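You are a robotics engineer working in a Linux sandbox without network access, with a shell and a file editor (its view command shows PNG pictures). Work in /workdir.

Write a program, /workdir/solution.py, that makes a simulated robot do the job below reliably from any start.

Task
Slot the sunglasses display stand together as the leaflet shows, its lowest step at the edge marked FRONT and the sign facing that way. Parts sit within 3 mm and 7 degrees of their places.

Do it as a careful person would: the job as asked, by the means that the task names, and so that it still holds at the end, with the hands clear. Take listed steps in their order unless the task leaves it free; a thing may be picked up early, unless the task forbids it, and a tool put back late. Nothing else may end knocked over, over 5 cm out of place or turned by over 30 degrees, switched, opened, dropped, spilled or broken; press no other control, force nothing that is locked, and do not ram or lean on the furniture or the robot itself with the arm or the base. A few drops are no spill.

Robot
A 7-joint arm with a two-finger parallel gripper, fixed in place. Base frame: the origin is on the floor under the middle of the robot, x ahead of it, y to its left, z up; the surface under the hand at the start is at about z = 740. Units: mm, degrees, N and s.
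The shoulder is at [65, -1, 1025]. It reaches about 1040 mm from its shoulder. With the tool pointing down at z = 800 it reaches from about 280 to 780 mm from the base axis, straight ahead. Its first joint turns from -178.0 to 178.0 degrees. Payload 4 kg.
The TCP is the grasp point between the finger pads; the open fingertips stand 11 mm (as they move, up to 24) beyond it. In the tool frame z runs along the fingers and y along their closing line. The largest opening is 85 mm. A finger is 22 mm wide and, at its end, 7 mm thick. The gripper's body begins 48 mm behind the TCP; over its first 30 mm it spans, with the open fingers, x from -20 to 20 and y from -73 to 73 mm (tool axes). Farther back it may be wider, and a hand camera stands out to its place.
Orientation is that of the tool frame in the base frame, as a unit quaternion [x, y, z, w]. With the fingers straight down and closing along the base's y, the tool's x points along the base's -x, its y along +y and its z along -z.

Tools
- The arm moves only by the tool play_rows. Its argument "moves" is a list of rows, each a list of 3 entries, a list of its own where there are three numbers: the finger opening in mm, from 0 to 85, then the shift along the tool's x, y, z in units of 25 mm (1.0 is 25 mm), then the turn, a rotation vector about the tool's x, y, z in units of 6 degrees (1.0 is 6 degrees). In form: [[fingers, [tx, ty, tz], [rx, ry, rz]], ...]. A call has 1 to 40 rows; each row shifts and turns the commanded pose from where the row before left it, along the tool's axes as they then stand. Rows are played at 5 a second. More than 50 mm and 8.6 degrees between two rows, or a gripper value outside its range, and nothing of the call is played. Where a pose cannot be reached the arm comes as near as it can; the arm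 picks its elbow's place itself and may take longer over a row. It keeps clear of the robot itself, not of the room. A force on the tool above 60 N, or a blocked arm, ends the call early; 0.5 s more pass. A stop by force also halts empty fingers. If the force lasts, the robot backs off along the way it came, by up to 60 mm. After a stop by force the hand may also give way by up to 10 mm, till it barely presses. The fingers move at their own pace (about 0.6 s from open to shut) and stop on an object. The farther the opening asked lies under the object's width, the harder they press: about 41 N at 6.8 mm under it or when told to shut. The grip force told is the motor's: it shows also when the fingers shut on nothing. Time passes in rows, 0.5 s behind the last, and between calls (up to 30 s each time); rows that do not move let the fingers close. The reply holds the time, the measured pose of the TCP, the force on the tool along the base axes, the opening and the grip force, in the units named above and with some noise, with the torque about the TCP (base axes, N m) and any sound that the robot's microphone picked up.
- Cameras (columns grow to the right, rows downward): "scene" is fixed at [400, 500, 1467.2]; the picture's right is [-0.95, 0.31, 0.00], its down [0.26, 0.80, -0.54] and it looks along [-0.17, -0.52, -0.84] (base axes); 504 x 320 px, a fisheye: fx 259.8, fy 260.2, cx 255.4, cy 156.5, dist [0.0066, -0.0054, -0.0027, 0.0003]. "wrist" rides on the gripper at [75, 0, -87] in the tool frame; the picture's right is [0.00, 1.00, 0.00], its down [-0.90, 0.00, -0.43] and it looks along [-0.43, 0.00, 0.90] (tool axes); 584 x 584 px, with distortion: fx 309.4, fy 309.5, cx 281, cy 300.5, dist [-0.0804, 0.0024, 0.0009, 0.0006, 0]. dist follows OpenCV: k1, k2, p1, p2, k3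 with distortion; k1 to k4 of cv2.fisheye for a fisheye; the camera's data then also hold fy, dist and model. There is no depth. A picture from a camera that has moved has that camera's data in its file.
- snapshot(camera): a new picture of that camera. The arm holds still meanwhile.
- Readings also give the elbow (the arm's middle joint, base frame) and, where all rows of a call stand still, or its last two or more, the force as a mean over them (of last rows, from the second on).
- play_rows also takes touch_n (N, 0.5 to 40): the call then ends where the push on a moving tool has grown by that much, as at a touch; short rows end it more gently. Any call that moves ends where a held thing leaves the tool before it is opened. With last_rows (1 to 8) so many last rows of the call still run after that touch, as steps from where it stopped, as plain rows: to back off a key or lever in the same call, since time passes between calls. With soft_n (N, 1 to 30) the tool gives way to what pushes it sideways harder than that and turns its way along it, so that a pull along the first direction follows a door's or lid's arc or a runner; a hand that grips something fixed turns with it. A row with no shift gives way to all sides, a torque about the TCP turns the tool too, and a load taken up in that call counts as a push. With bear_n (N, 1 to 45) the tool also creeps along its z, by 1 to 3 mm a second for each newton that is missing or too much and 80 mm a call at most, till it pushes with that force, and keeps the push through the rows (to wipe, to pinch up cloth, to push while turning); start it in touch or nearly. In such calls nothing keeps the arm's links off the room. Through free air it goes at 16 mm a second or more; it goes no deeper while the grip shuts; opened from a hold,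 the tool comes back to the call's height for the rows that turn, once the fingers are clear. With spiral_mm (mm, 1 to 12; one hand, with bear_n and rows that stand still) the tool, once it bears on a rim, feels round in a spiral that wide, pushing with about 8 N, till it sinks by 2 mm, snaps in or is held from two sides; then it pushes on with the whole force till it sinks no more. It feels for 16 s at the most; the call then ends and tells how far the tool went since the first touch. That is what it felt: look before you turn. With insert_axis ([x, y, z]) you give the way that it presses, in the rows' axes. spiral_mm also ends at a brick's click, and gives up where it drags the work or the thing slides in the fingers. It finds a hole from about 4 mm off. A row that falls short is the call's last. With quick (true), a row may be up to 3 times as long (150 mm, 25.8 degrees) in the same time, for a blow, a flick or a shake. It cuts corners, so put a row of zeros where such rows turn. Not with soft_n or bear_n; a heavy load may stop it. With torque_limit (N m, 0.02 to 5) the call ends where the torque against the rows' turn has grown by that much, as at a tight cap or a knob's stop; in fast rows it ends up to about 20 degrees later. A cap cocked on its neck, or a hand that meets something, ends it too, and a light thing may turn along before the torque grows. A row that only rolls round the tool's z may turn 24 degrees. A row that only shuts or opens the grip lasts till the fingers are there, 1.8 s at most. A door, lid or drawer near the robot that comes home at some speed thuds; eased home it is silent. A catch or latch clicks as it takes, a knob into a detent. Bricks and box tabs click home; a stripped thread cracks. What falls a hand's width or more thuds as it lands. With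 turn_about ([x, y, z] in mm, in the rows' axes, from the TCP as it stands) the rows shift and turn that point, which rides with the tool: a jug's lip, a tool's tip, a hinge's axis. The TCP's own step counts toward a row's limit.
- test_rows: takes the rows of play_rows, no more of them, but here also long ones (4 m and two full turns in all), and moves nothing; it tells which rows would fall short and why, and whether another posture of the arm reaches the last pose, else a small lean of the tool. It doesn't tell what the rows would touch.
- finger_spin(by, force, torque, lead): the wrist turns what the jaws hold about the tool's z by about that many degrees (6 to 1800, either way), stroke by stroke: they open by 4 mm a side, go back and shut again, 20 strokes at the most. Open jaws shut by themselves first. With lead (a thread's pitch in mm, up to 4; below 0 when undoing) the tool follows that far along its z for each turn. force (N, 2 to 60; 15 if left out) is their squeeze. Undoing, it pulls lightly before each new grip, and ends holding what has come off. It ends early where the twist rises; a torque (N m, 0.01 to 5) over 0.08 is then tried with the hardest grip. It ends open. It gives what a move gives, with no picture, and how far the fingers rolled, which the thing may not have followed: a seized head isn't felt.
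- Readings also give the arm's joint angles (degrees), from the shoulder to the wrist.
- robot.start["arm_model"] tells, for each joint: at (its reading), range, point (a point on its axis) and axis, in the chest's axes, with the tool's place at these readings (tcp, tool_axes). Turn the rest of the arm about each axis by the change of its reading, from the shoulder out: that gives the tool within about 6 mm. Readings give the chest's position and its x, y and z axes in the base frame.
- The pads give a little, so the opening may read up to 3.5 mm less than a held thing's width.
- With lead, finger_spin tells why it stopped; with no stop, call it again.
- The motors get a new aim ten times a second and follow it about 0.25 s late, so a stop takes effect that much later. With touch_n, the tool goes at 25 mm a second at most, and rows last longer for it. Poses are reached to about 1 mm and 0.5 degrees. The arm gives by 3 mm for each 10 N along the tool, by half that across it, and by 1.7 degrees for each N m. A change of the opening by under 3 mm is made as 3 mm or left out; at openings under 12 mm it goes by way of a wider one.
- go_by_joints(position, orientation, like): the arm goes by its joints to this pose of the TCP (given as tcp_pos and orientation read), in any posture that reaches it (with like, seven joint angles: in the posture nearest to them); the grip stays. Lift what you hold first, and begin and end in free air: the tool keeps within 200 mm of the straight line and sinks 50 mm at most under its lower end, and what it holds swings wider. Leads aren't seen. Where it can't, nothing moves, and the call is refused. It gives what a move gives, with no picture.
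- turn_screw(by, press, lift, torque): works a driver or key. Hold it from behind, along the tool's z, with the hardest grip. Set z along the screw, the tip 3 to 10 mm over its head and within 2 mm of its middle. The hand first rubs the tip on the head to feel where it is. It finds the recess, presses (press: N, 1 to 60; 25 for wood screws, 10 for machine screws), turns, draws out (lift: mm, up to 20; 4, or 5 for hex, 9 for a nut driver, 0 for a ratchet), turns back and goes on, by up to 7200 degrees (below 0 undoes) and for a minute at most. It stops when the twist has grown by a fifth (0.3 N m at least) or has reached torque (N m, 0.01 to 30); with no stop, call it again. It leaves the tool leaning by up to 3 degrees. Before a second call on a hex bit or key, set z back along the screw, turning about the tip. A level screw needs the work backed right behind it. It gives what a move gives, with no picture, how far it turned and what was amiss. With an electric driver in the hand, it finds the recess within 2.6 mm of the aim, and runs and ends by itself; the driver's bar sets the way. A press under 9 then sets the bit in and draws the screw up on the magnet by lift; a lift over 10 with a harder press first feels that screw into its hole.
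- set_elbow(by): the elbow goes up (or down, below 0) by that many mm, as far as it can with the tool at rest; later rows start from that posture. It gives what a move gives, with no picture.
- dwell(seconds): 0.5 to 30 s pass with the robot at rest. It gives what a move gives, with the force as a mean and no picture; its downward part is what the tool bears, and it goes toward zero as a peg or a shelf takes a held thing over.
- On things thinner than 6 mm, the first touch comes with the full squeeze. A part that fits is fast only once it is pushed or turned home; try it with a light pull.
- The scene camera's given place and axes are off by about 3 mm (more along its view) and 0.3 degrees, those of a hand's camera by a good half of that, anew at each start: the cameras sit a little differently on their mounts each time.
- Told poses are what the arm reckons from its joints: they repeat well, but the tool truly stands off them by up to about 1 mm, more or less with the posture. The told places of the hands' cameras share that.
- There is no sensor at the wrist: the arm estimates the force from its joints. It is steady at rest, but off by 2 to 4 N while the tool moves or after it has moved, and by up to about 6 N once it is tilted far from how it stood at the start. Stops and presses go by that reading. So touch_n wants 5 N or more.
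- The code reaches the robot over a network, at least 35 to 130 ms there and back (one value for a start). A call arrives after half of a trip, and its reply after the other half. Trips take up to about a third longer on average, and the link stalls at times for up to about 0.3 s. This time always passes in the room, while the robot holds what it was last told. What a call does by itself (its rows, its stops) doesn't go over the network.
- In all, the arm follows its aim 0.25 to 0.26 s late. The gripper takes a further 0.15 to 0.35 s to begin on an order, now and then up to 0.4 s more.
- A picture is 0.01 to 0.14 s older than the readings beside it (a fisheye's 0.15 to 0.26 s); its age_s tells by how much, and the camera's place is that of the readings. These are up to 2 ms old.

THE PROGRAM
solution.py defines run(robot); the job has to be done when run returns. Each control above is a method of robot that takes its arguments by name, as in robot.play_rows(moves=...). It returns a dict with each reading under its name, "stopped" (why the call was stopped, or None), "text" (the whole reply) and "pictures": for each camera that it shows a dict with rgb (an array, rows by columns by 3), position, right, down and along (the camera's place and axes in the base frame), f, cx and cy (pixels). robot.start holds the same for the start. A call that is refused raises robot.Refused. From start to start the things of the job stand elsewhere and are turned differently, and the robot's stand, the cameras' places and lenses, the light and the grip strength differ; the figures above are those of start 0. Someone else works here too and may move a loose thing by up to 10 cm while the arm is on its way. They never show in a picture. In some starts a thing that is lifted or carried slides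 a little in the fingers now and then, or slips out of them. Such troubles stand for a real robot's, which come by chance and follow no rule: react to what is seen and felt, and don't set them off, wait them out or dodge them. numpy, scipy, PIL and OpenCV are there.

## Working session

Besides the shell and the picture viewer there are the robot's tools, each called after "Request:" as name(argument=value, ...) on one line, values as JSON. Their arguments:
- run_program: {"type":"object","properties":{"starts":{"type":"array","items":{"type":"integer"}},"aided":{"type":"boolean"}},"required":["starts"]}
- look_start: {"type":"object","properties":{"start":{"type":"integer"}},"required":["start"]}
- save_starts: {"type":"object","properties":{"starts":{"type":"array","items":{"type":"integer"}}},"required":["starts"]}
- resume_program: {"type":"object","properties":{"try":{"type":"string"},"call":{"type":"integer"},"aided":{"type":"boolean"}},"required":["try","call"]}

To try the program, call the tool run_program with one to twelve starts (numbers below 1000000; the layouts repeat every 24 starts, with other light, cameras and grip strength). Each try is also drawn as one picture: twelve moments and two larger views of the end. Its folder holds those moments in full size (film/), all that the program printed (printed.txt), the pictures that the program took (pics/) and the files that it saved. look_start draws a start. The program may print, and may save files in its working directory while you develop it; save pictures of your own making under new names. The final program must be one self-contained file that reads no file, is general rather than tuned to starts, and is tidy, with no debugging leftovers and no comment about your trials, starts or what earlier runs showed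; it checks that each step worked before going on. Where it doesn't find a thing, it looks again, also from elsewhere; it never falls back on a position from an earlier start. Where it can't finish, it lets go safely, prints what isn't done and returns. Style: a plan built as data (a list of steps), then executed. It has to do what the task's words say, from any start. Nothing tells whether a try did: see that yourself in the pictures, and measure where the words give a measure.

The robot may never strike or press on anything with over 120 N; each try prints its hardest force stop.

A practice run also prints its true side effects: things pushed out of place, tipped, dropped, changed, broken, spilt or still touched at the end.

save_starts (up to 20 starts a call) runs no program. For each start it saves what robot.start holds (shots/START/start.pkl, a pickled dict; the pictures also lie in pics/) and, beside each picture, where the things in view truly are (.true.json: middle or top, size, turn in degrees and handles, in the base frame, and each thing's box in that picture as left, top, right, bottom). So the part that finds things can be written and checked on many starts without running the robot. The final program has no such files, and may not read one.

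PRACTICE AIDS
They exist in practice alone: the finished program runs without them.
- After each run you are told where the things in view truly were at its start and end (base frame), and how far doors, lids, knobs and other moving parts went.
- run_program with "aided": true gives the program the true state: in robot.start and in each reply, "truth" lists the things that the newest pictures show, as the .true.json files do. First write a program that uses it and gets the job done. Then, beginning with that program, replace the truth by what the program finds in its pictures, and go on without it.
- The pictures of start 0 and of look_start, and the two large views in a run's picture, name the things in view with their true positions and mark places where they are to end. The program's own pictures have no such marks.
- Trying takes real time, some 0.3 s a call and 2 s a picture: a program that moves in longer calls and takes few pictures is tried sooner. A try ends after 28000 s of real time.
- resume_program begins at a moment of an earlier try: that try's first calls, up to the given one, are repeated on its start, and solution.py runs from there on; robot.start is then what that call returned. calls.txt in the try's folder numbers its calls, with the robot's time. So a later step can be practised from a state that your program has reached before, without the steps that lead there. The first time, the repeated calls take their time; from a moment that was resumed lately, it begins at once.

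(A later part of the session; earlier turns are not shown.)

```bash
cd /workdir; cat src/40_arm.py src/45_plan.py src/50_scene.py
```

```text
# ---------------------------------------------------------------- the arm

TOUCH = 6.0
SWIVEL = 22.0


class Kinematics:
    """The arm with its elbow straight above the line from shoulder to wrist."""

    def __init__(self, start):
        model = start["arm_model"]
        points = np.array(model["point"]) + start["chest position"]
        self.shoulder = np.r_[points[0, :2], points[1, 2]]
        self.upper = np.linalg.norm(points[3] - self.shoulder)
        self.fore = np.linalg.norm(points[5] - points[3])
        self.hand = np.linalg.norm(np.array(model["tcp"]) - model["point"][5])
        ranges = np.array(model["range"], float) + np.outer((6, 1, 0, 0, 31, 0, 21), (1, -1))
        self.lowest, self.highest = ranges.T
        self.lowest[[1, 3, 5]] = -6, 12, 20

    def bearing(self, point):
        return yaw_of(point[:2] - self.shoulder[:2])

    def wrist(self, tools):
        return tools[..., :3, 3] - self.hand * tools[..., :3, 2]

    def joints(self, tools):
        """Joint angles for one tool pose or an array of them."""
        x, y, z = np.moveaxis(self.wrist(tools) - self.shoulder, -1, 0)
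        excess = x * x + y * y + z * z - self.upper ** 2 - self.fore ** 2
        bend = np.arccos(np.clip(excess / (2 * self.upper * self.fore), -1, 1))
        rise = np.arctan2(self.fore * np.sin(bend), self.upper + self.fore * np.cos(bend))
        swing, pitch = np.arctan2(y, x), np.arctan2(np.hypot(x, y), z) - rise
        c, s, up, out = np.cos(swing), np.sin(swing), np.cos(pitch + bend), np.sin(pitch + bend)
        forearm = np.array([[up * c, up * s, -out], [-s, c, 0 * c], [out * c, out * s, up]])
        left = np.einsum("ij...,...jk->ik...", forearm, tools[..., :3, :3])
        roll, spin = np.arctan2(left[1, 2], left[0, 2]), np.arctan2(-left[2, 1], left[2, 0])
        tilt = np.arccos(np.clip(left[2, 2], -1, 1))
        return np.degrees(np.array([swing, pitch, 0 * c, bend, -roll, tilt, -spin]).T)

    def ease(self, joints):
        """How many degrees the joints keep from their ends, and elbow and wrist from straight."""
        return np.minimum(joints - self.lowest, self.highest - joints).min(-1)

    def forearm(self, tool, joints):
        """Points along the forearm."""
        elbow = apply(flat(*self.shoulder, joints[0]) @ pose(turn=(0, joints[1], 0)), Z * self.upper)
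        return np.linspace(elbow, self.wrist(tool), 8)


class Arm:
    """Moves the hand and keeps track of its pose, its aim and its opening."""

    def __init__(self, robot):
        self.robot = robot
        self.model = Kinematics(robot.start)
        self.correction = np.eye(4)
        self.order = 85.0
        self.note(robot.start)
        self.aim = self.tool

    def note(self, reply):
        self.reading = reply
        self.tool = pose_of(Rotation.from_quat(reply["orientation"]).as_matrix(), reply["tcp_pos"])
        self.opening = reply["grip_width"]
        return reply["stopped"]

    def play(self, poses, **options):
        """Plays one row to each pose; gives the reason for a stop, or None."""
        for first in range(0, len(poses), 40):
            batch = [self.aim] + poses[first:first + 40]
            steps = [inverse(a) @ b for a, b in zip(batch, batch[1:])]
            rows = [[float(self.order), (s[:3, 3] / 25).tolist(), (turn_of(s) / 6).tolist()]
                    for s in steps]
            stopped = self.note(self.robot.play_rows(moves=rows, **options))
            self.aim = batch[-1]
            if stopped and "row's line" in stopped:
                self.aim = min((between(a, b, k) for a, b in zip(batch, batch[1:])
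                                for k in np.linspace(0, 1, 11)), key=lambda p: gap(p, self.tool)[0])
            elif stopped or options.keys() & {"bear_n", "soft_n"}:
                self.aim = self.tool
            if stopped:
                return stopped
        return None

    def glide(self, goal, step, **options):
        distance, angle = gap(self.aim, goal)
        count = int(max(distance / step, angle / 7)) + 1
        return self.play([between(self.aim, goal, (k + 1) / count) for k in range(count)], **options)

    def move(self, goal, step=30.0, **options):
        """A straight move through free air, which has to arrive."""
        for _ in range(2):
            stopped = self.glide(goal, step=step, **options)
            distance, angle = gap(self.tool, goal)
            if stopped:
                raise Trouble(f"a move was {stopped}")
            if distance < 2 and angle < 1.2:
                self.aim = between(self.aim, self.tool, 0.15)
                return
            self.aim = self.tool
        raise Trouble("the hand did not get to its place")

    def settle(self, goal):
        """Goes to a goal close by, and corrects what is left of the distance."""
        for _ in range(4):
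            self.play([shifted(self.aim, goal[:3, 3] - self.tool[:3, 3])])
            if gap(goal, self.tool)[0] < 0.3:
                return

    def cramped(self, goal):
        """Whether the wrist is turned over, or too near an end, for the way to the goal."""
        roll, tilt, spin = self.reading["joint angles"][4:]
        twisted = tilt < 0 or max(abs(roll), abs(spin)) > 171
        beyond = self.model.ease(self.model.joints(self.tool)) < -2
        return (twisted or beyond) and way_length(self.aim, goal) > 40

    def follow(self, path):
        """Goes along a path in short stretches with the elbow up; tells whether it got to the end."""
        for goal in path:
            start = self.aim
            distance, angle = gap(start, goal)
            count = int(max(distance / 300, angle / 35)) + 1
            for k in range(count):
                if self.cramped(path[-1]):
                    return False
                self.move(between(start, goal, (k + 1) / count))
                for _ in range(2):
                    if abs(self.reading["joint angles"][2]) > SWIVEL:
                        self.note(self.robot.set_elbow(by=150))
        return True

    def feel(self, goal, step=2.0, force=TOUCH):
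        """Goes slowly toward the goal; tells whether something was touched."""
        stopped = self.glide(goal, step=step, touch_n=force)
        if stopped and "force" not in stopped:
            raise Trouble(f"a move was {stopped}")
        return bool(stopped)

    def holds(self, width):
        return abs(self.opening - width) < 3.5 and self.reading["finger_force"] > 8

    def grip(self, opening):
        self.order = opening
        self.play([self.aim])

    def swing(self, goal):
        """Goes by the joints, into the posture with the elbow up."""
        self.note(self.robot.go_by_joints(
            position=goal[:3, 3].tolist(), like=self.model.joints(goal).tolist(),
            orientation=Rotation.from_matrix(goal[:3, :3]).as_quat().tolist()))
        self.aim = goal if gap(goal, self.tool)[0] < 3 else self.tool

    def look(self):
        view = View(self.robot.snapshot(camera="wrist")["pictures"]["wrist"], self.tool, self.opening)
        view.camera = view.told @ self.correction
        return view
# ---------------------------------------------------------------- kinds of parts and the plan

Grasp = collections.namedtuple("Grasp", "hand width opening cost grazes", defaults=[False])
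Step = collections.namedtuple("Step", "name kind place onto")


class Kind:
    """A kind of part: its grasps, how deep it enters the stand, and the holders it comes in."""

    def __init__(self, name, shape, colours, grasps, entry, reversible, holders=()):
        self.name, self.shape, self.colours, self.grasps = name, shape, colours, grasps
        self.entry, self.holders = entry, holders
        self.turns = [pose(), HALF_TURN] if reversible else [pose()]
        self.hands = np.array([grasp.hand for grasp in grasps])


def pinches(frame, depth, width, spare, cost, leans=range(-180, 180, 5)):
    """Grasps from all round the frame's y axis, with the fingertips this deep beyond it."""
    reach = pose((depth - fingertip(width)) * Z)
    return [Grasp(frame @ hand_pose((0, 0, 0), yaw, lean) @ reach, width, width + spare, cost)
            for yaw, lean in itertools.product((0, 180), leans)]


def skims(frame, width, spare, cost):
    """Grasps on the edges of a plate that lies flat in the frame, with the pads grazing the ground."""
    return [grasp._replace(grazes=True)
            for face in (frame, frame @ pose(turn=180 * X)) for lean in range(-55, 56, 5)
            for grasp in pinches(face @ pose(11 * abs(np.sin(np.radians(lean))) * Z),
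                                 0, width, spare, cost, [lean])]


def side_grasps():
    """Grasps on the edges of a side's post; for when it lies flat, also on those of its steps."""
    grasps = [grasp for lean in range(-60, 81, 5) for grasp in
              pinches(flat(66, 0, 160, 90), 22, 24, 16, abs(lean - 28) / 2, [lean])]
    for x, z, width, spare, cost in ((66, 145, 24, 16, 36), (44, 107, 68, 14, 26)):
        grasps += pinches(flat(x, 0, z + 6, 90), 6, width, spare, cost)
        grasps += skims(flat(x, 0, z, 90) @ pose(turn=90 * Y), width, spare, cost + 4)
    return grasps + skims(pose((-45, 0, 27), 90 * X), 54, 14, 40)


def cross_grasps(height, face_spots, edge_spots):
    """Grasps on a rail's or the sign's faces, and on its long edges for when it lies flat."""
    grasps = []
    for (x, z), depth, spare in itertools.product(face_spots, (11, 5), (12, 8)):
        cost = abs(x) / 5 + (11 - depth) / 2 + 12 - spare
        grasps += pinches(flat(x, 0, z), depth, 6, spare, cost, range(-180, 180, 6))
    for x in edge_spots:
        frame = pose((x, 0, height / 2), 90 * X)
        grasps += pinches(frame, 8, height, 14, 10 + abs(x) / 5)
        grasps += skims(frame, height, 14, 15 + abs(x) / 5)
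    return grasps


def rest_grasps():
    """Grasps on a nose rest: high on its gables, or from all round by gables, flanks or ends."""
    grasps = [grasp for spare in (10, 6) for grasp in
              pinches(flat(0, 0, 27), 5, 20, spare, 10 - spare, range(-24, 37, 12))]
    pairs = ((flat(0, 0, 17), 20, 8), (flat(0, 0, 13, 90), 22, 9), (pose(20 * Z, 90 * X), 40, 20))
    for (frame, width, cost), depth in itertools.product(pairs, (5, 2.5, 0, -2.5)):
        grasps += pinches(frame, depth, width, 9, cost + 1.5 * (5 - depth))
    return grasps


def across(step):
    """Where a rail or the sign sits in the notches of one of the sides' steps."""
    _, y, top = STEPS[step]
    return flat(0, y, SIDE_FOOT + top + CROSS_FOOT)


RAIL_GRASPS = cross_grasps(30, [(x, 15) for x in (0, -14, 14, -27, 27)] + [(-45, 23), (45, 23)],
                           (-81, -64, -52, -40, -28, 28, 40, 52, 64, 81))
SIGN_GRASPS = cross_grasps(66, [(x, 48) for x in (0, -25, 25)], (-76, -60, -45, -28, -10, 10, 28, 45, 60, 76))
REST_GRASPS = rest_grasps()
SIDE_KIND = Kind("side", SIDE, ("teal",), side_grasps(), 12, False, SIDE_HOLDERS)
RAIL_KIND = Kind("rail", RAIL, ("black", "grey"), RAIL_GRASPS, 30, True, RAIL_HOLDERS)
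SIGN_KIND = Kind("sign", SIGN, ("white", "cream"), SIGN_GRASPS, 30, False, SIGN_HOLDERS)
PLATE_KINDS = [SIGN_KIND, SIDE_KIND, RAIL_KIND]
REST_KINDS = [Kind(f"{colour} nose rest", REST, (colour,), REST_GRASPS, 20, True)
              for colour in ("red", "yellow", "blue")]
ON_SEAT = flat(0, 0, SEAT - REST_SLOT)
SIDES = ("left side", "right side")

# The leaflet's steps, with each part's place in the frame of the base, whose FRONT is toward -y.
PLAN = [
    Step("left side", SIDE_KIND, flat(-SPAN, 0, SIDE_FOOT, 90), ()),
    Step("right side", SIDE_KIND, flat(SPAN, 0, SIDE_FOOT, 90), ()),
    Step("lowest rail", RAIL_KIND, across(0), SIDES),
    Step("middle rail", RAIL_KIND, across(1), SIDES),
    Step("top rail", RAIL_KIND, across(2), SIDES),
    Step("red nose rest", REST_KINDS[0], across(0) @ ON_SEAT, ("lowest rail",)),
    Step("yellow nose rest", REST_KINDS[1], across(1) @ ON_SEAT, ("middle rail",)),
    Step("blue nose rest", REST_KINDS[2], across(2) @ ON_SEAT, ("top rail",)),
    Step("sign", SIGN_KIND, across(3), SIDES),
]
# ---------------------------------------------------------------- the scene and ways through it

WAY_ROOM = 15.0
TIGHT_ROOM = 1.0
FOREARM_RADIUS = 52.0
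TABLE = Shape([], [box((-1500, 1500), (-1500, 1500), (-300, 0))])
WALL = Shape([], [box((0, 300), (-1500, 1500), (-300, 1500))])
COLUMN = Shape([], [box((-75, 75), (-75, 75), (-300, 90))])
TOPS = {BASE: BASE_TOP, RAIL_BOARD: BOARD_TOP, SIDE_BOARD: BOARD_TOP}


class Thing:
    """Something in the scene. A part has a kind; in the hand it has a grasp and a hold, which is
    its pose in the tool's frame; in the stand it has the step that put it there."""

    def __init__(self, shape, place, kind=None):
        self.shape, self.place, self.kind = shape, place, kind
        self.grasp = self.hold = self.step = None
        self.measured, self.setbacks = False, 0

    @property
    def middle(self):
        return apply(self.place, self.shape.middle)

    @property
    def upright(self):
        return self.place[2, 2] > 0.99

    @property
    def on_end(self):
        return self.shape is not REST and abs(self.place[2, 0]) > 0.95


class Scene:
    """What is known of the things around the arm."""

    def __init__(self, model):
        self.model = model
        self.fixtures = {"table": Thing(TABLE, flat(0, 0, TABLE_Z)),
                         "column": Thing(COLUMN, pose(model.shoulder))}
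        self.loose, self.built, self.load = [], {}, None
        self.table_frame = self.table_extent = None
        self.random = np.random.default_rng(0)

    @property
    def base(self):
        return self.fixtures["base"]

    @property
    def stand(self):
        return [self.base] + list(self.built.values())

    @property
    def things(self):
        return [*self.fixtures.values(), *self.loose, *self.built.values()]

    def others(self, *without):
        return [(thing.shape, thing.place) for thing in self.things if thing not in without]

    def missing(self, kind):
        """How many parts of a kind the plan needs beyond those that are known."""
        known = sum(thing.kind is kind for thing in self.things)
        return sum(step.kind is kind for step in PLAN) - known

    def holders(self):
        """Each holder on the boards that are known, with its board."""
        boards = (("side board", SIGN_HOLDERS + SIDE_HOLDERS), ("rail board", RAIL_HOLDERS))
        return [(self.fixtures[name], holder) for name, holders in boards
                if name in self.fixtures for holder in holders]

    def inset(self, points):
        """How far points lie inside the table's edges."""
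        local = apply(inverse(self.table_frame), points)[..., :2]
        return np.minimum(local - self.table_extent[0], self.table_extent[1] - local).min(-1)

    def levels(self, point):
        """The heights on which a thing at about this point may rest."""
        levels = [TABLE_Z]
        for thing in [thing for thing in self.fixtures.values() if thing.shape in TOPS]:
            beyond = (np.abs(apply(inverse(thing.place), point)) - thing.shape.high)[:2].max()
            if beyond < -25:
                return [TABLE_Z + TOPS[thing.shape]]
            levels += [TABLE_Z + TOPS[thing.shape]] * int(beyond < 15)
        return levels

    def is_home(self, step, place):
        """Whether a part at this place sits where the step wants it."""
        middle = pose(step.kind.shape.middle)
        gaps = [gap(place @ middle, self.base.place @ step.place @ turn @ middle)
                for turn in step.kind.turns]
        return any(distance < 3 and angle < 6 for distance, angle in gaps)

    def room(self, tool, opening, limit, part=None, hold=None):
        """The room around hand and forearm, and around the part if it is held; -1 out of reach."""
        joints = self.model.joints(tool)
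        if self.model.ease(joints) < 0:
            return -1.0
        others = self.others(part)
        limit = clearance(hand_hull(round(opening)), tool, others, limit, TIGHT_ROOM / 2)
        if hold is not None and limit > 0:
            limit = clearance(part.shape, tool @ hold, others, limit, TIGHT_ROOM / 2)
        forearm = self.model.forearm(tool, joints)
        for shape, place in others:
            if shape is not COLUMN and limit > 0:
                local = apply(inverse(place), forearm)
                limit = shape.nearness(local, limit + FOREARM_RADIUS) - FOREARM_RADIUS
        return limit

    def waypoints(self, ends):
        points = []
        for end in ends:
            inward = -heading(self.model.bearing(self.model.wrist(end)))
            upright = hand_pose(end[:3, 3], yaw_of(np.cross(Z, end[:3, 1])))
            points += [end @ pose(-back * Z) for back in (50, 120)]
            for tool in [end, upright] if gap(end, upright)[1] > 10 else [end]:
                points += [shifted(tool, rise * Z + pull * inward) for rise, pull in
                           itertools.product((0, 45, 100, 170, 250), (-80, 0, 90, 190)) if rise or pull]
        for bearing in np.linspace(*[self.model.bearing(end[:3, 3]) for end in ends], 3):
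            middle = self.model.shoulder + 400 * heading(bearing) + 50 * Z
            points += [hand_pose(middle, bearing + turn) for turn in (-70, 0, 70)]
        return points

    def scattered(self, ends):
        """Waypoints at random above and around the ends, for where the usual ones give no way."""
        steps = self.random.normal(0, 1, (60, 2, 3)) * self.random.random((60, 1, 1))
        return [shifted(end, 110 * np.r_[shift[:2], abs(shift[2])]) @ pose(turn=25 * turn)
                for end in ends for shift, turn in steps]

    def path(self, start, goal, opening):
        """A clear path for the hand and what it holds, or None."""
        ends = [start, goal]
        nodes = ends + self.waypoints(ends)
        return self.shortest(nodes, opening) or self.shortest(nodes + self.scattered(ends), opening)

    def shortest(self, nodes, opening):
        """The shortest clear path from the first node to the second, or None.

        A held part is kept over the table if it can be. Only legs that would be used are checked.
        """
        load = (self.load, self.load.hold) if self.load else ()
        ends = [(end[:3, 3], self.room(end, opening, WAY_ROOM, *load)) for end in nodes[:2]]

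        def clear(tool):
            needs = [max(room - 1.5, 0.1) + max(np.linalg.norm(tool[:3, 3] - point) / 5 - 7, 0)
                     for point, room in ends]
            need = min(WAY_ROOM, *needs)
            return self.room(tool, opening, need + 0.5, *load) >= need

        @functools.cache
        def node_clear(k):
            return k < 2 or clear(nodes[k])

        @functools.cache
        def leg_clear(i, j):
            count = int(way_length(nodes[i], nodes[j]) / 16) + 2
            tools = np.array([between(nodes[i], nodes[j], k / count) for k in range(count + 1)])
            joints = self.model.joints(tools)
            if self.model.ease(joints[1:-1]).min() < 0 or np.abs(np.diff(joints, axis=0)).max() > 22:
                return False
            return all(clear(tools[k]) for k in sorted(range(1, count), key=lambda k: -(k & -k)))

        tolls = [30 + (4 * max(110 - self.inset(apply(node @ load[1], load[0].shape.middle)), 0)
                       if load else 0) for node in nodes]
        lengths = way_length(np.array(nodes), np.array(nodes)[:, None]) + np.add.outer(tolls, tolls)
        for _ in range(1500):
            _, toward = dijkstra(lengths, indices=1, return_predecessors=True)
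            if toward[0] < 0:
                break
            order = [0]
            while order[-1] != 1:
                order.append(toward[order[-1]])
            legs = zip(order, order[1:])
            if blocked := [k for k in order if not node_clear(k)]:
                lengths[blocked] = lengths[:, blocked] = 0
            elif leg := next((leg for leg in legs if not leg_clear(*sorted(leg))), None):
                lengths[leg] = lengths[leg[::-1]] = 0
            else:
                return [nodes[k] for k in order[1:]]
        return None

    def viewpoints(self, target, distance, aside, start, opening):
        """Hand poses from which the camera sees the target past the fingers, the nearest first."""
        ahead = apply(MOUNT, distance * unit((aside, -0.3, 1)))
        bearing = self.model.bearing(target)
        tools = [(hand_pose(target, bearing + turn, lean) @ pose(-ahead), abs(turn) + 4 * abs(lean - 15))
                 for turn in range(-120, 121, 30) for lean in (15, 0, 30, 45)]
        for tool, _ in sorted(tools, key=lambda item: 2 * item[1] + way_length(start, item[0])):
            joints = self.model.joints(tool)
            if self.model.ease(joints) > 4 and joints[1] > 4 and self.room(tool, opening, 21) > 20:
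                yield tool
```

```bash
cd /workdir; cat src/55_moves.py; cat src/70_job.py
```

```text
# ---------------------------------------------------------------- choosing grasps and spots

APPROACH = 60.0
LIFT = 32.0
HOVER = 10.0
LEANS = (-46.0, 72.0)
Transfer = collections.namedtuple("Transfer", "grasp lift spot")


class Spot:
    """A place for a part, tied to the things that will carry it, and how deep the part enters.

    On a rough spot the part is only let down, to lie as it may.
    """

    def __init__(self, ties, entry=0.0, cost=0.0, step=None):
        self.ties, self.entry, self.cost, self.step = ties, entry, cost, step
        self.rough = False

    @property
    def place(self):
        first, *more = [thing.place @ tie for thing, tie in self.ties]
        return between(first, more[0], 0.5) if more else first

    @property
    def rise(self):
        return max(self.entry + HOVER, 22.0) * Z


def leans_of(tools):
    """The hand's lean toward the camera's side, and its lean along the fingers' closing line."""
    x, y, z = np.moveaxis(tools[..., 2, :3], -1, 0)
    return np.degrees(np.arctan2(x, -z)), np.degrees(np.arcsin(np.clip(y, -1, 1)))


class Planner:
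    """Finds how to bring a part into the stand: at once, or by way of spots where it is regrasped."""

    def __init__(self, scene):
        self.scene = scene
        self.random = np.random.default_rng(0)
        self.shunned = []

    # ---- spots

    def stand_spots(self, step):
        scene = self.scene
        ties = [(part, inverse(part.step.place) @ step.place)
                for part in map(scene.built.get, step.onto)] or [(scene.base, step.place)]
        return [Spot([(thing, tie @ turn) for thing, tie in ties], step.kind.entry, step=step)
                for turn in step.kind.turns]

    def blockers(self, step):
        """The loose parts that are in the way where the step's part goes in."""
        spot = self.stand_spots(step)[0]
        way = [(step.kind.shape, shifted(spot.place, share * spot.rise)) for share in (0, 0.5, 1)]
        return [part for part in self.scene.loose if clearance(part.shape, part.place, way, 4) < 3]

    def table_spots(self, part, stances):
        """Free spots on the table for a part in the given stances, each with its cost."""
        scene, shape = self.scene, part.shape
        table = scene.fixtures["table"]
        others = scene.others(part, table)

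        def cost(point):
            reach = np.linalg.norm((point - scene.model.shoulder)[:2])
            return (abs(reach - 470) + 0.3 * np.linalg.norm(point - part.middle)
                    + 2 * max(90 - scene.inset(point), 0)) / 40

        grid = list(itertools.product(np.arange(-520, 500, 40), np.arange(-180, 200, 30), [0]))
        points = [point for point in sorted(apply(scene.table_frame, grid), key=cost)
                  if scene.inset(point) > 38 and clearance(REST, pose(point), others, 29) > 28]
        spots, used = [], []
        for point in points:
            if len(used) < 10 and all(np.linalg.norm(point - other) > 45 for other in used):
                places = [(flat(*point, yaw_of(scene.table_frame[:, 0]) + yaw) @ turned, extra)
                          for yaw in range(0, 360, 30) for turned, extra in stances]
                free = [Spot([(table, inverse(table.place) @ place)], cost=cost(point) + extra)
                        for place, extra in places if shape is REST
                        or scene.inset(apply(place, shape.corners)).min() > 20
                        and clearance(shape, place, others, 7, 5) > 6]
                spots += free
                used += [point] * bool(free)
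        return spots

    def rough_spots(self, part, place):
        """Spots just over the table for a part in the attitude of the given place."""
        spots = self.table_spots(part, [(shifted(stance(part.shape, turn_of(place)), 12 * Z), 0)])
        for spot in spots:
            spot.rough = True
        return spots

    def holder_spots(self, part, on_end):
        """Spots in free holders, for a plate upright or on one of its ends."""
        spots, loose = [], [(other.shape, other.place) for other in self.scene.loose if other is not part]
        ends = [stance(part.shape, way * 90 * Y) for way in (-1, 1)]
        for board, holder in self.scene.holders():
            if holder in SIDE_HOLDERS or part.shape is not SIDE:
                poses = itertools.product((-holder.x, holder.x), ends) if on_end else [(0, pose())]
                spots += [Spot([(board, flat(x, holder.y, BOARD_TOP, yaw) @ turned)], holder.height)
                          for x, turned in poses for yaw in (0, 180)]
        return [spot for spot in spots if clearance(part.shape, spot.place, loose, 9) > 8]

    def ranks(self, part, step):
        """What gives the spots for a part, from those in the stand to those farthest from that."""
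        shape = part.shape
        if shape is REST:
            standing = [(stance(REST, tilt * axis), abs(tilt) / 2)
                        for tilt in (-14, -7, 7, 14) for axis in (X, Y)] + [(pose(), 0)]
            lying = [(turned @ turn, 0) for turned in REST_STANCES[1:] for turn in part.kind.turns]
            ranks = [lambda: self.table_spots(part, standing)]
        else:
            lying = [(stance(shape, way * 90 * X), 0) for way in (-1, 1)]
            ranks = [functools.partial(self.holder_spots, part, on_end)
                     for on_end in ((False,) if shape is SIDE else (False, True))]
        ranks = [lambda: self.stand_spots(step), *ranks, lambda: self.table_spots(part, lying)]
        return [functools.cache(rank) for rank in ranks]

    # ---- grasps

    def way_out(self, part, place):
        """The shift that lifts a part off its place: straight up, unless something is in that way."""
        others = self.scene.others(part)

        def worth(shift):
            length = np.linalg.norm(shift)
            return min(clearance(part.shape, shifted(place, shift * way / length), others, -1.5)
                       for way in np.geomspace(3, length, 8)) - length / 100

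        return max([LIFT * Z] + [LIFT * Z + aside * heading(yaw) for aside in (22, 110)
                                 for yaw in range(0, 360, 30)], key=worth)

    def strains(self, tools, lift, spare):
        """How awkward it is to grip or let go at each tool pose; infinite where it can't be done."""
        model, (lean, tilt) = self.scene.model, leans_of(tools)
        strains = np.full(lean.shape, np.inf)
        able = (lean > LEANS[0] + spare) & (lean < LEANS[1] - spare) & (np.abs(tilt) < 50 - spare)
        tools = tools[able]
        raised = tools.copy()
        raised[:, :3, 3] += lift
        joints = np.array([model.joints(t) for t in (tools, raised, tools @ pose(-APPROACH * Z))])
        ease = model.ease(joints).min(0)
        lowest = (tools[:, 2, :3] @ np.vstack(HAND_BULK).T).min(1) + tools[:, 2, 3]
        strain = ((lean[able] - 3) ** 2 / 200 + tilt[able] ** 2 / 60 + np.maximum(15 - ease, 0) / 2
                  + np.maximum(45 - joints[..., 5].min(0), 0) / 3)
        for tool in self.shunned:
            strain += 8 * np.exp(-(way_length(tools, tool) / 70) ** 2)
        strains[able] = np.where((ease > 4 + spare) & (lowest > TABLE_Z + 4), strain, np.inf)
        return strains

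    def station_room(self, part, place, grasp, lift):
        """The room for the open hand to come to a part at a place, and to lift it from there."""
        scene, tool = self.scene, place @ grasp.hand
        if scene.room(tool, grasp.opening, 2, part) < TIGHT_ROOM:
            return 0.0
        room = 7.0
        for back in (8, 22, 40, APPROACH):
            room = scene.room(tool @ pose(-back * Z), grasp.opening, room, part)
        room = scene.room(shifted(tool, lift / 2), grasp.width, room, part)
        return scene.room(shifted(tool, lift), grasp.width, room, part, inverse(grasp.hand))

    def best_pair(self, part, grasps, costs, room_here, spots, useful, spare=0):
        """The grasp and the spot that go together best, or None."""
        if not (spots and grasps):
            return None
        places = np.array([spot.place for spot in spots])
        tools = places[:, None] @ np.array([grasp.hand for grasp in grasps])
        costs = (self.strains(tools, spots[0].rise, spare) + costs
                 + [[spot.cost + self.random.random()] for spot in spots])
        if spots[0].step:
            # The camera sees most of the stand from the side of its middle.
            costs += tools[..., :3, 0] @ self.scene.base.place[:3, 0] * spots[0].step.place[0, 3] / 15
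        best, least, checks, futile = None, np.inf, collections.Counter(), set()
        for k, g in zip(*np.unravel_index(np.argsort(costs, axis=None), costs.shape)):
            if costs[k, g] >= least or checks.total() > (60 if best else 500) or len(futile) > 30:
                break
            if k in futile or checks[g] > 30 or room_here(grasps[g]) < TIGHT_ROOM:
                continue
            checks[g] += 1
            room = min(room_here(grasps[g]), self.station_room(part, places[k], grasps[g], spots[k].rise))
            if room > TIGHT_ROOM and costs[k, g] + 3 * (7 - room) < least:
                if useful(spots[k]):
                    best, least = (grasps[g], spots[k]), costs[k, g] + 3 * (7 - room)
                else:
                    futile.add(k)
        return best

    def rough_grasps(self, part):
        """The part's grasps with the hand set upright, which only serve to move it somewhere else."""
        tools = part.place @ part.kind.hands
        lean, tilt = leans_of(tools)
        for k in np.flatnonzero((np.abs(lean) < 8) & (np.abs(tilt) < 50)):
            grasp = part.kind.grasps[k]
            reach = pose(fingertip(grasp.width) * Z)
            for sink, aside in itertools.product((0, 4), (0, -4, 4)):
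                tip = (tools[k] @ reach)[:3, 3] - sink * Z
                tool = hand_pose(tip, yaw_of(np.cross(Z, tools[k, :3, 1]))) @ pose(aside * Y) @ inverse(reach)
                yield grasp._replace(hand=inverse(part.place) @ tool, grazes=True,
                                     cost=grasp.cost - sink + abs(aside))

    def search(self, part, place, lift, grasps, ranks, spare=0):
        """A move from a place to the first rank of spots from which the part can go on; or None."""
        strains = self.strains(place @ np.reshape([grasp.hand for grasp in grasps], (-1, 4, 4)), lift, spare)
        able = np.flatnonzero(strains < np.inf)
        grasps, rooms = [grasps[k] for k in able], {}
        costs = strains[able] + [grasp.cost for grasp in grasps] + self.random.random(len(able)) / 2

        def room_here(grasp):
            if id(grasp) not in rooms:
                rooms[id(grasp)] = self.station_room(part, place, grasp, lift)
            return rooms[id(grasp)]

        for k, rank in enumerate(ranks):
            useful = functools.cache(
                lambda spot: not k or self.search(part, spot.place, LIFT * Z, part.kind.grasps, ranks[:k], 3))
            if pair := self.best_pair(part, grasps, costs, room_here, rank(), useful, spare):
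                return Transfer(pair[0], lift, pair[1])
        return None

    def transfer(self, part, step):
        """The next move for a part, or None."""
        place, lift, grasps = part.place, self.way_out(part, part.place), part.kind.grasps
        ranks = self.ranks(part, step) if part.kind is step.kind else []
        return (self.search(part, place, lift, grasps, ranks)
                or self.search(part, place, lift, grasps + list(self.rough_grasps(part)),
                               [lambda: self.rough_spots(part, place)]))

    def refuge(self, part, tool, roughly):
        """A spot outside the stand for the part as it is held, or None."""
        grasp = part.grasp._replace(hand=inverse(part.hold))
        upright = hand_pose(tool[:3, 3], 0)
        ranks = [] if roughly else self.ranks(part, None)[1:]
        for rank in ranks + [functools.partial(self.rough_spots, part, hand @ part.hold) for hand in (tool, upright)]:
            if pair := self.best_pair(part, [grasp], 0, lambda _: 7, rank(), lambda _: True):
                return pair[1]
        return None
# ---------------------------------------------------------------- building

MOVES_PER_STEP = 24
TROUBLES_PER_STEP = 14
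# Where a part is tried, one after the other: along its length and across it.
STAND_NUDGES = ((0, 0), (0, 0), (0.9, 0.6), (-0.9, -0.6), (0.9, -0.6), (-0.9, 0.6))
HOLDER_NUDGES = [(0, across) for across in (0, 0.9, -0.9, 1.8, -1.8, 2.7, -2.7)]


class Builder:
    """Carries out the steps of a plan."""

    def __init__(self, robot):
        self.arm = Arm(robot)
        self.scene = Scene(self.arm.model)
        self.planner = Planner(self.scene)
        self.eyes = Surveyor(self.arm, self.scene)
        self.failures = (Trouble, robot.Refused)

    def undone(self, plan):
        return [step for step in plan if step.name not in self.scene.built]

    def carry_out(self, plan):
        """Works on the first step that is not done, until a look at the whole stand finds none."""
        moves, troubles, surveyed = collections.Counter(), collections.Counter(), False
        while self.undone(plan) or not surveyed:
            step = (self.undone(plan) or plan[-1:])[0]
            if moves[step.name] == MOVES_PER_STEP or troubles[step.name] == TROUBLES_PER_STEP:
                return
            try:
                if surveyed:
                    moves[step.name] += 1
                    self.advance(step)
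                    surveyed = bool(self.undone(plan))
                else:
                    self.free_hand()
                    self.eyes.survey()
                    surveyed = True
            except self.failures as trouble:
                print(f"{step.name}: {trouble}")
                troubles[step.name] += 1
                surveyed = False

    def advance(self, step):
        """Moves the step's part once: into the stand, or to where it can be grasped better."""
        scene = self.scene
        if scene.missing(step.kind) > 0:
            raise Trouble(f"a {step.kind.name} is not in sight")
        parts = sorted((part for part in scene.loose if part.kind is step.kind),
                       key=lambda part: (part.upright, np.linalg.norm(part.middle - scene.base.middle)))
        for part in self.planner.blockers(step) or parts:
            self.study(part)
            if part.kind is step.kind and scene.is_home(step, part.place):
                return self.accept(part, step)
            if transfer := self.planner.transfer(part, step):
                return self.carry(part, *transfer)
        raise Trouble(f"there is no way to take the {step.kind.name}")

    def carry(self, part, grasp, lift, spot):
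        """Takes a part to a spot; hand poses that lead to trouble are shunned from then on."""
        tools = [part.place @ grasp.hand]
        try:
            if self.take(part, grasp, lift, spot.rough):
                tools.append(spot.place @ grasp.hand)
                self.put(part, spot)
        except self.failures:
            self.planner.shunned += tools
            raise
        if spot.rough:
            self.planner.shunned += tools

    def study(self, part):
        """Looks closely at a part and at its neighbours, as far as they are only roughly known."""
        for other in [other for other in self.scene.loose if not other.measured]:
            if other is part or clearance(other.shape, other.place, [(part.shape, part.place)], 40) < 35:
                self.eyes.inspect(other)

    def accept(self, part, step):
        """Counts a part to the stand once a picture shows it in its place."""
        self.scene.loose.remove(part)
        part.step, self.scene.built[step.name] = step, part
        if not self.eyes.confirm(part, [self.arm.look()]):
            del self.scene.built[step.name]
            self.scene.loose.append(part)
            raise Trouble(f"the {part.kind.name} does not sit in its place")
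        self.planner.shunned.clear()

    # ---- taking a part

    def take(self, part, grasp, lift, roughly):
        """Grips and lifts the part, unless the last look shows that the grasp has to be replanned."""
        arm, scene, planned = self.arm, self.scene, part.place
        arm.grip(grasp.opening)
        self.eyes.travel(planned @ grasp.hand @ pose(-APPROACH * Z))
        view = arm.look()
        in_holder = part.upright and part.shape is not REST
        doubt = (3, 2.5, 0.1, 1, 0.1, 1) if in_holder else (0.8, 0.8, 0.15, 0.2, 0.2, 0.8)
        match = self.eyes.measure([part], [view], doubt, least=0.55)
        part.measured = match.good and match.score > 0.8
        self.eyes.watch_rests(view)
        if (part not in scene.loose or not part.measured or gap(planned, part.place)[0] > 8
                or self.planner.station_room(part, part.place, grasp, lift) < 0.5):
            return False
        tool = part.place @ grasp.hand
        arm.move(tool @ pose(-46 * Z))
        arm.feel(tool, 4.5)
        if gap(arm.tool, tool)[0] > 2.5:
            raise Trouble(f"the fingers met something on the way to the {part.kind.name}")
        if grasp.grazes:
            self.graze(grasp)
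        arm.grip(0)
        scene.loose.remove(part)
        part.grasp, part.hold, scene.load = grasp, inverse(arm.tool) @ part.place, part
        if roughly:
            part.grasp = grasp._replace(width=max(round(arm.opening), 2 * HALF))
        else:
            part.hold[1, 3] -= (part.hold @ grasp.hand)[1, 3]
        self.expect_load()
        self.lift(part, lift)
        self.expect_load()
        return True

    def lift(self, part, shift):
        """Lifts a gripped part; a plate on end is eased out, so that it does not jam in its holder."""
        arm, start = self.arm, self.arm.aim
        if part.on_end:
            arm.play([start @ pose(aside * Y) for aside in (2, 2, -2, -2, 1.2, -1.2, 0)])
        for share in (0.25, 0.5, 0.75, 1) if part.on_end else (1,):
            if arm.feel(shifted(start, share * shift), 6, 12):
                arm.glide(start, 4)
                self.release(part)
                raise Trouble(f"the {part.kind.name} is caught on something")

    def graze(self, grasp):
        """Feels for the ground, and sets the fingers so that they close just above it."""
        arm, growth = self.arm, fingertip(grasp.width) - fingertip(grasp.opening)
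        arm.feel(shifted(arm.aim @ pose(growth * Z), -5 * Z), 1.5)
        arm.settle(shifted(arm.tool @ pose(-growth * Z), 0.7 * Z))

    def expect_load(self):
        part = self.scene.load
        if not self.arm.holds(part.grasp.width):
            raise Trouble(f"the {part.kind.name} is not in the fingers")

    def release(self, part):
        self.arm.grip(part.grasp.opening)
        part.place, part.measured, self.scene.load = self.arm.tool @ part.hold, False, None
        self.scene.loose.append(part)
        self.arm.move(self.arm.aim @ pose(-APPROACH * Z), 12)

    # ---- putting a part in or down

    def measure_hold(self, part, view):
        """Finds how the part sits in the fingers, between which it may have slid or turned."""
        hiders, pivot, outcomes = self.eyes.hiders(view, part), view.tool @ pose(10 * Z), []
        for slide, turn, start in ((0.15, 0.6, 0), (1.2, 2, 0), (5, 6, 0), (5, 6, 15), (5, 6, -15)):
            place = pivot @ pose(turn=start * Y) @ inverse(pivot) @ view.tool @ part.hold
            move, match = fit([(view, part.shape, place, hiders)], (slide, 0.25, slide, 0.5, turn, 0.4), pivot)
            score = match.share + 0.3 * match.worst - 0.04 * min(len(outcomes), 3)
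            outcomes.append((score, inverse(view.tool) @ move @ place))
            if score > 1.12 or len(outcomes) == 3 and max(score for score, _ in outcomes) > 0.9:
                break
        score, hold = max(outcomes, key=lambda outcome: outcome[0])
        if score < 0.6:
            raise Trouble(f"the {part.kind.name} does not show in the fingers")
        part.hold = hold

    def measure_spot(self, spot, view):
        """Corrects the places of the things that make up a spot, as this view shows them."""
        carriers = [thing for thing, _ in spot.ties]
        if spot.step:
            if not self.eyes.measure(self.scene.stand, [view], (1.5, 1.5, 0, 0, 0, 0.5), least=0.5).good:
                raise Trouble("the stand is not where it was")
        elif spot.entry:
            match = self.eyes.measure(carriers, [view], (0.7, 0.7, 0, 0, 0, 0.15), least=0.5)
            if match.points > 40 and not match.good:
                raise Trouble("the holder is not where it was")
        for part in [thing for thing in carriers if thing.step]:
            self.eyes.measure([part], [view], (0.4, 0.4, 0, 0, 0, 0), search=False)

    def aim_at(self, part, spot):
        """Holds the part just over its spot, as the camera shows both."""
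        for _ in range(4):
            self.eyes.travel(shifted(spot.place, spot.rise) @ inverse(part.hold))
            self.expect_load()
            view = self.arm.look()
            self.measure_hold(part, view)
            self.measure_spot(spot, view)
            distance, angle = gap(view.tool @ part.hold, shifted(spot.place, spot.rise))
            if distance < 3.5 and angle < 2:
                return
        raise Trouble(f"the {part.kind.name} does not come to rest over its place")

    def lower(self, home):
        """Feels the held part down, with a light push wherever it stops; tells whether it is home."""
        arm = self.arm
        for _ in range(5):
            arm.feel(shifted(arm.aim, (home[2, 3] - 6 - arm.aim[2, 3]) * Z))
            stop = arm.tool[2, 3]
            arm.glide(shifted(arm.aim, -4 * Z), 1.5)
            sunk = stop - arm.tool[2, 3]
            arm.glide(shifted(arm.aim, (arm.tool[2, 3] - 0.7 - arm.aim[2, 3]) * Z), 3)
            if sunk < 1.2 or arm.tool[2, 3] < home[2, 3] - 4:
                break
        return abs(arm.tool[2, 3] - home[2, 3]) < 4

    def let_down(self, part):
        """Lets go of the part on whatever is below it."""
        arm = self.arm
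        arm.feel(shifted(arm.aim, (TABLE_Z - arm.aim[2, 3]) * Z), 4)
        arm.glide(shifted(arm.aim, Z), 3)
        self.release(part)

    def put(self, part, spot):
        arm = self.arm
        if spot.rough:
            self.eyes.travel(shifted(spot.place, spot.rise) @ inverse(part.hold))
            return self.let_down(part)
        for nudge in STAND_NUDGES if spot.step else HOLDER_NUDGES:
            self.aim_at(part, spot)
            home = spot.place @ pose((*nudge, 0)) @ inverse(part.hold)
            arm.move(shifted(home, (spot.entry + 4) * Z), 6)
            if self.lower(home):
                self.release(part)
                if spot.step:
                    part.place = spot.place
                    self.accept(part, spot.step)
                return
            self.expect_load()
            arm.move(shifted(arm.aim, (home[2, 3] - arm.aim[2, 3]) * Z + spot.rise), 5)
        raise Trouble(f"the {part.kind.name} does not go into its place")

    # ---- getting out of trouble

    def free_hand(self):
        """Puts away whatever the hand holds, and gets it clear of the things around it."""
        arm, scene = self.arm, self.scene
        if scene.load and not arm.holds(scene.load.grasp.width):
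            arm.grip(min(max(arm.opening + 10, scene.load.grasp.opening), 85))
            scene.load = None
        if part := scene.load:
            spot = self.planner.refuge(part, arm.tool, part.setbacks > 0)
            part.setbacks += 1
            if spot is None or part.setbacks > 3:
                self.let_down(part)
            else:
                self.put(part, spot)
        elif scene.table_frame is not None and scene.room(arm.aim, arm.opening, WAY_ROOM) < WAY_ROOM:
            arm.glide(arm.aim @ pose(-40 * Z), 8, touch_n=2 * TOUCH)
        arm.grip(LOOKING_OPENING)

    def withdraw(self):
        """Lets go of anything still held, on whatever is below it if need be, and takes the hand up."""
        arm, scene = self.arm, self.scene
        with contextlib.suppress(*self.failures):
            self.free_hand()
        with contextlib.suppress(*self.failures):
            if scene.load:
                self.let_down(scene.load)
            if arm.tool[2, 3] < TABLE_Z + 250:
                self.eyes.look_at(scene.base.middle, 440)


def run(robot):
    builder = Builder(robot)
    builder.carry_out(PLAN)
    builder.withdraw()
    undone = [step.name for step in builder.undone(PLAN)]
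    print("Not done: " + ", ".join(undone) if undone else "The stand is built.")
```

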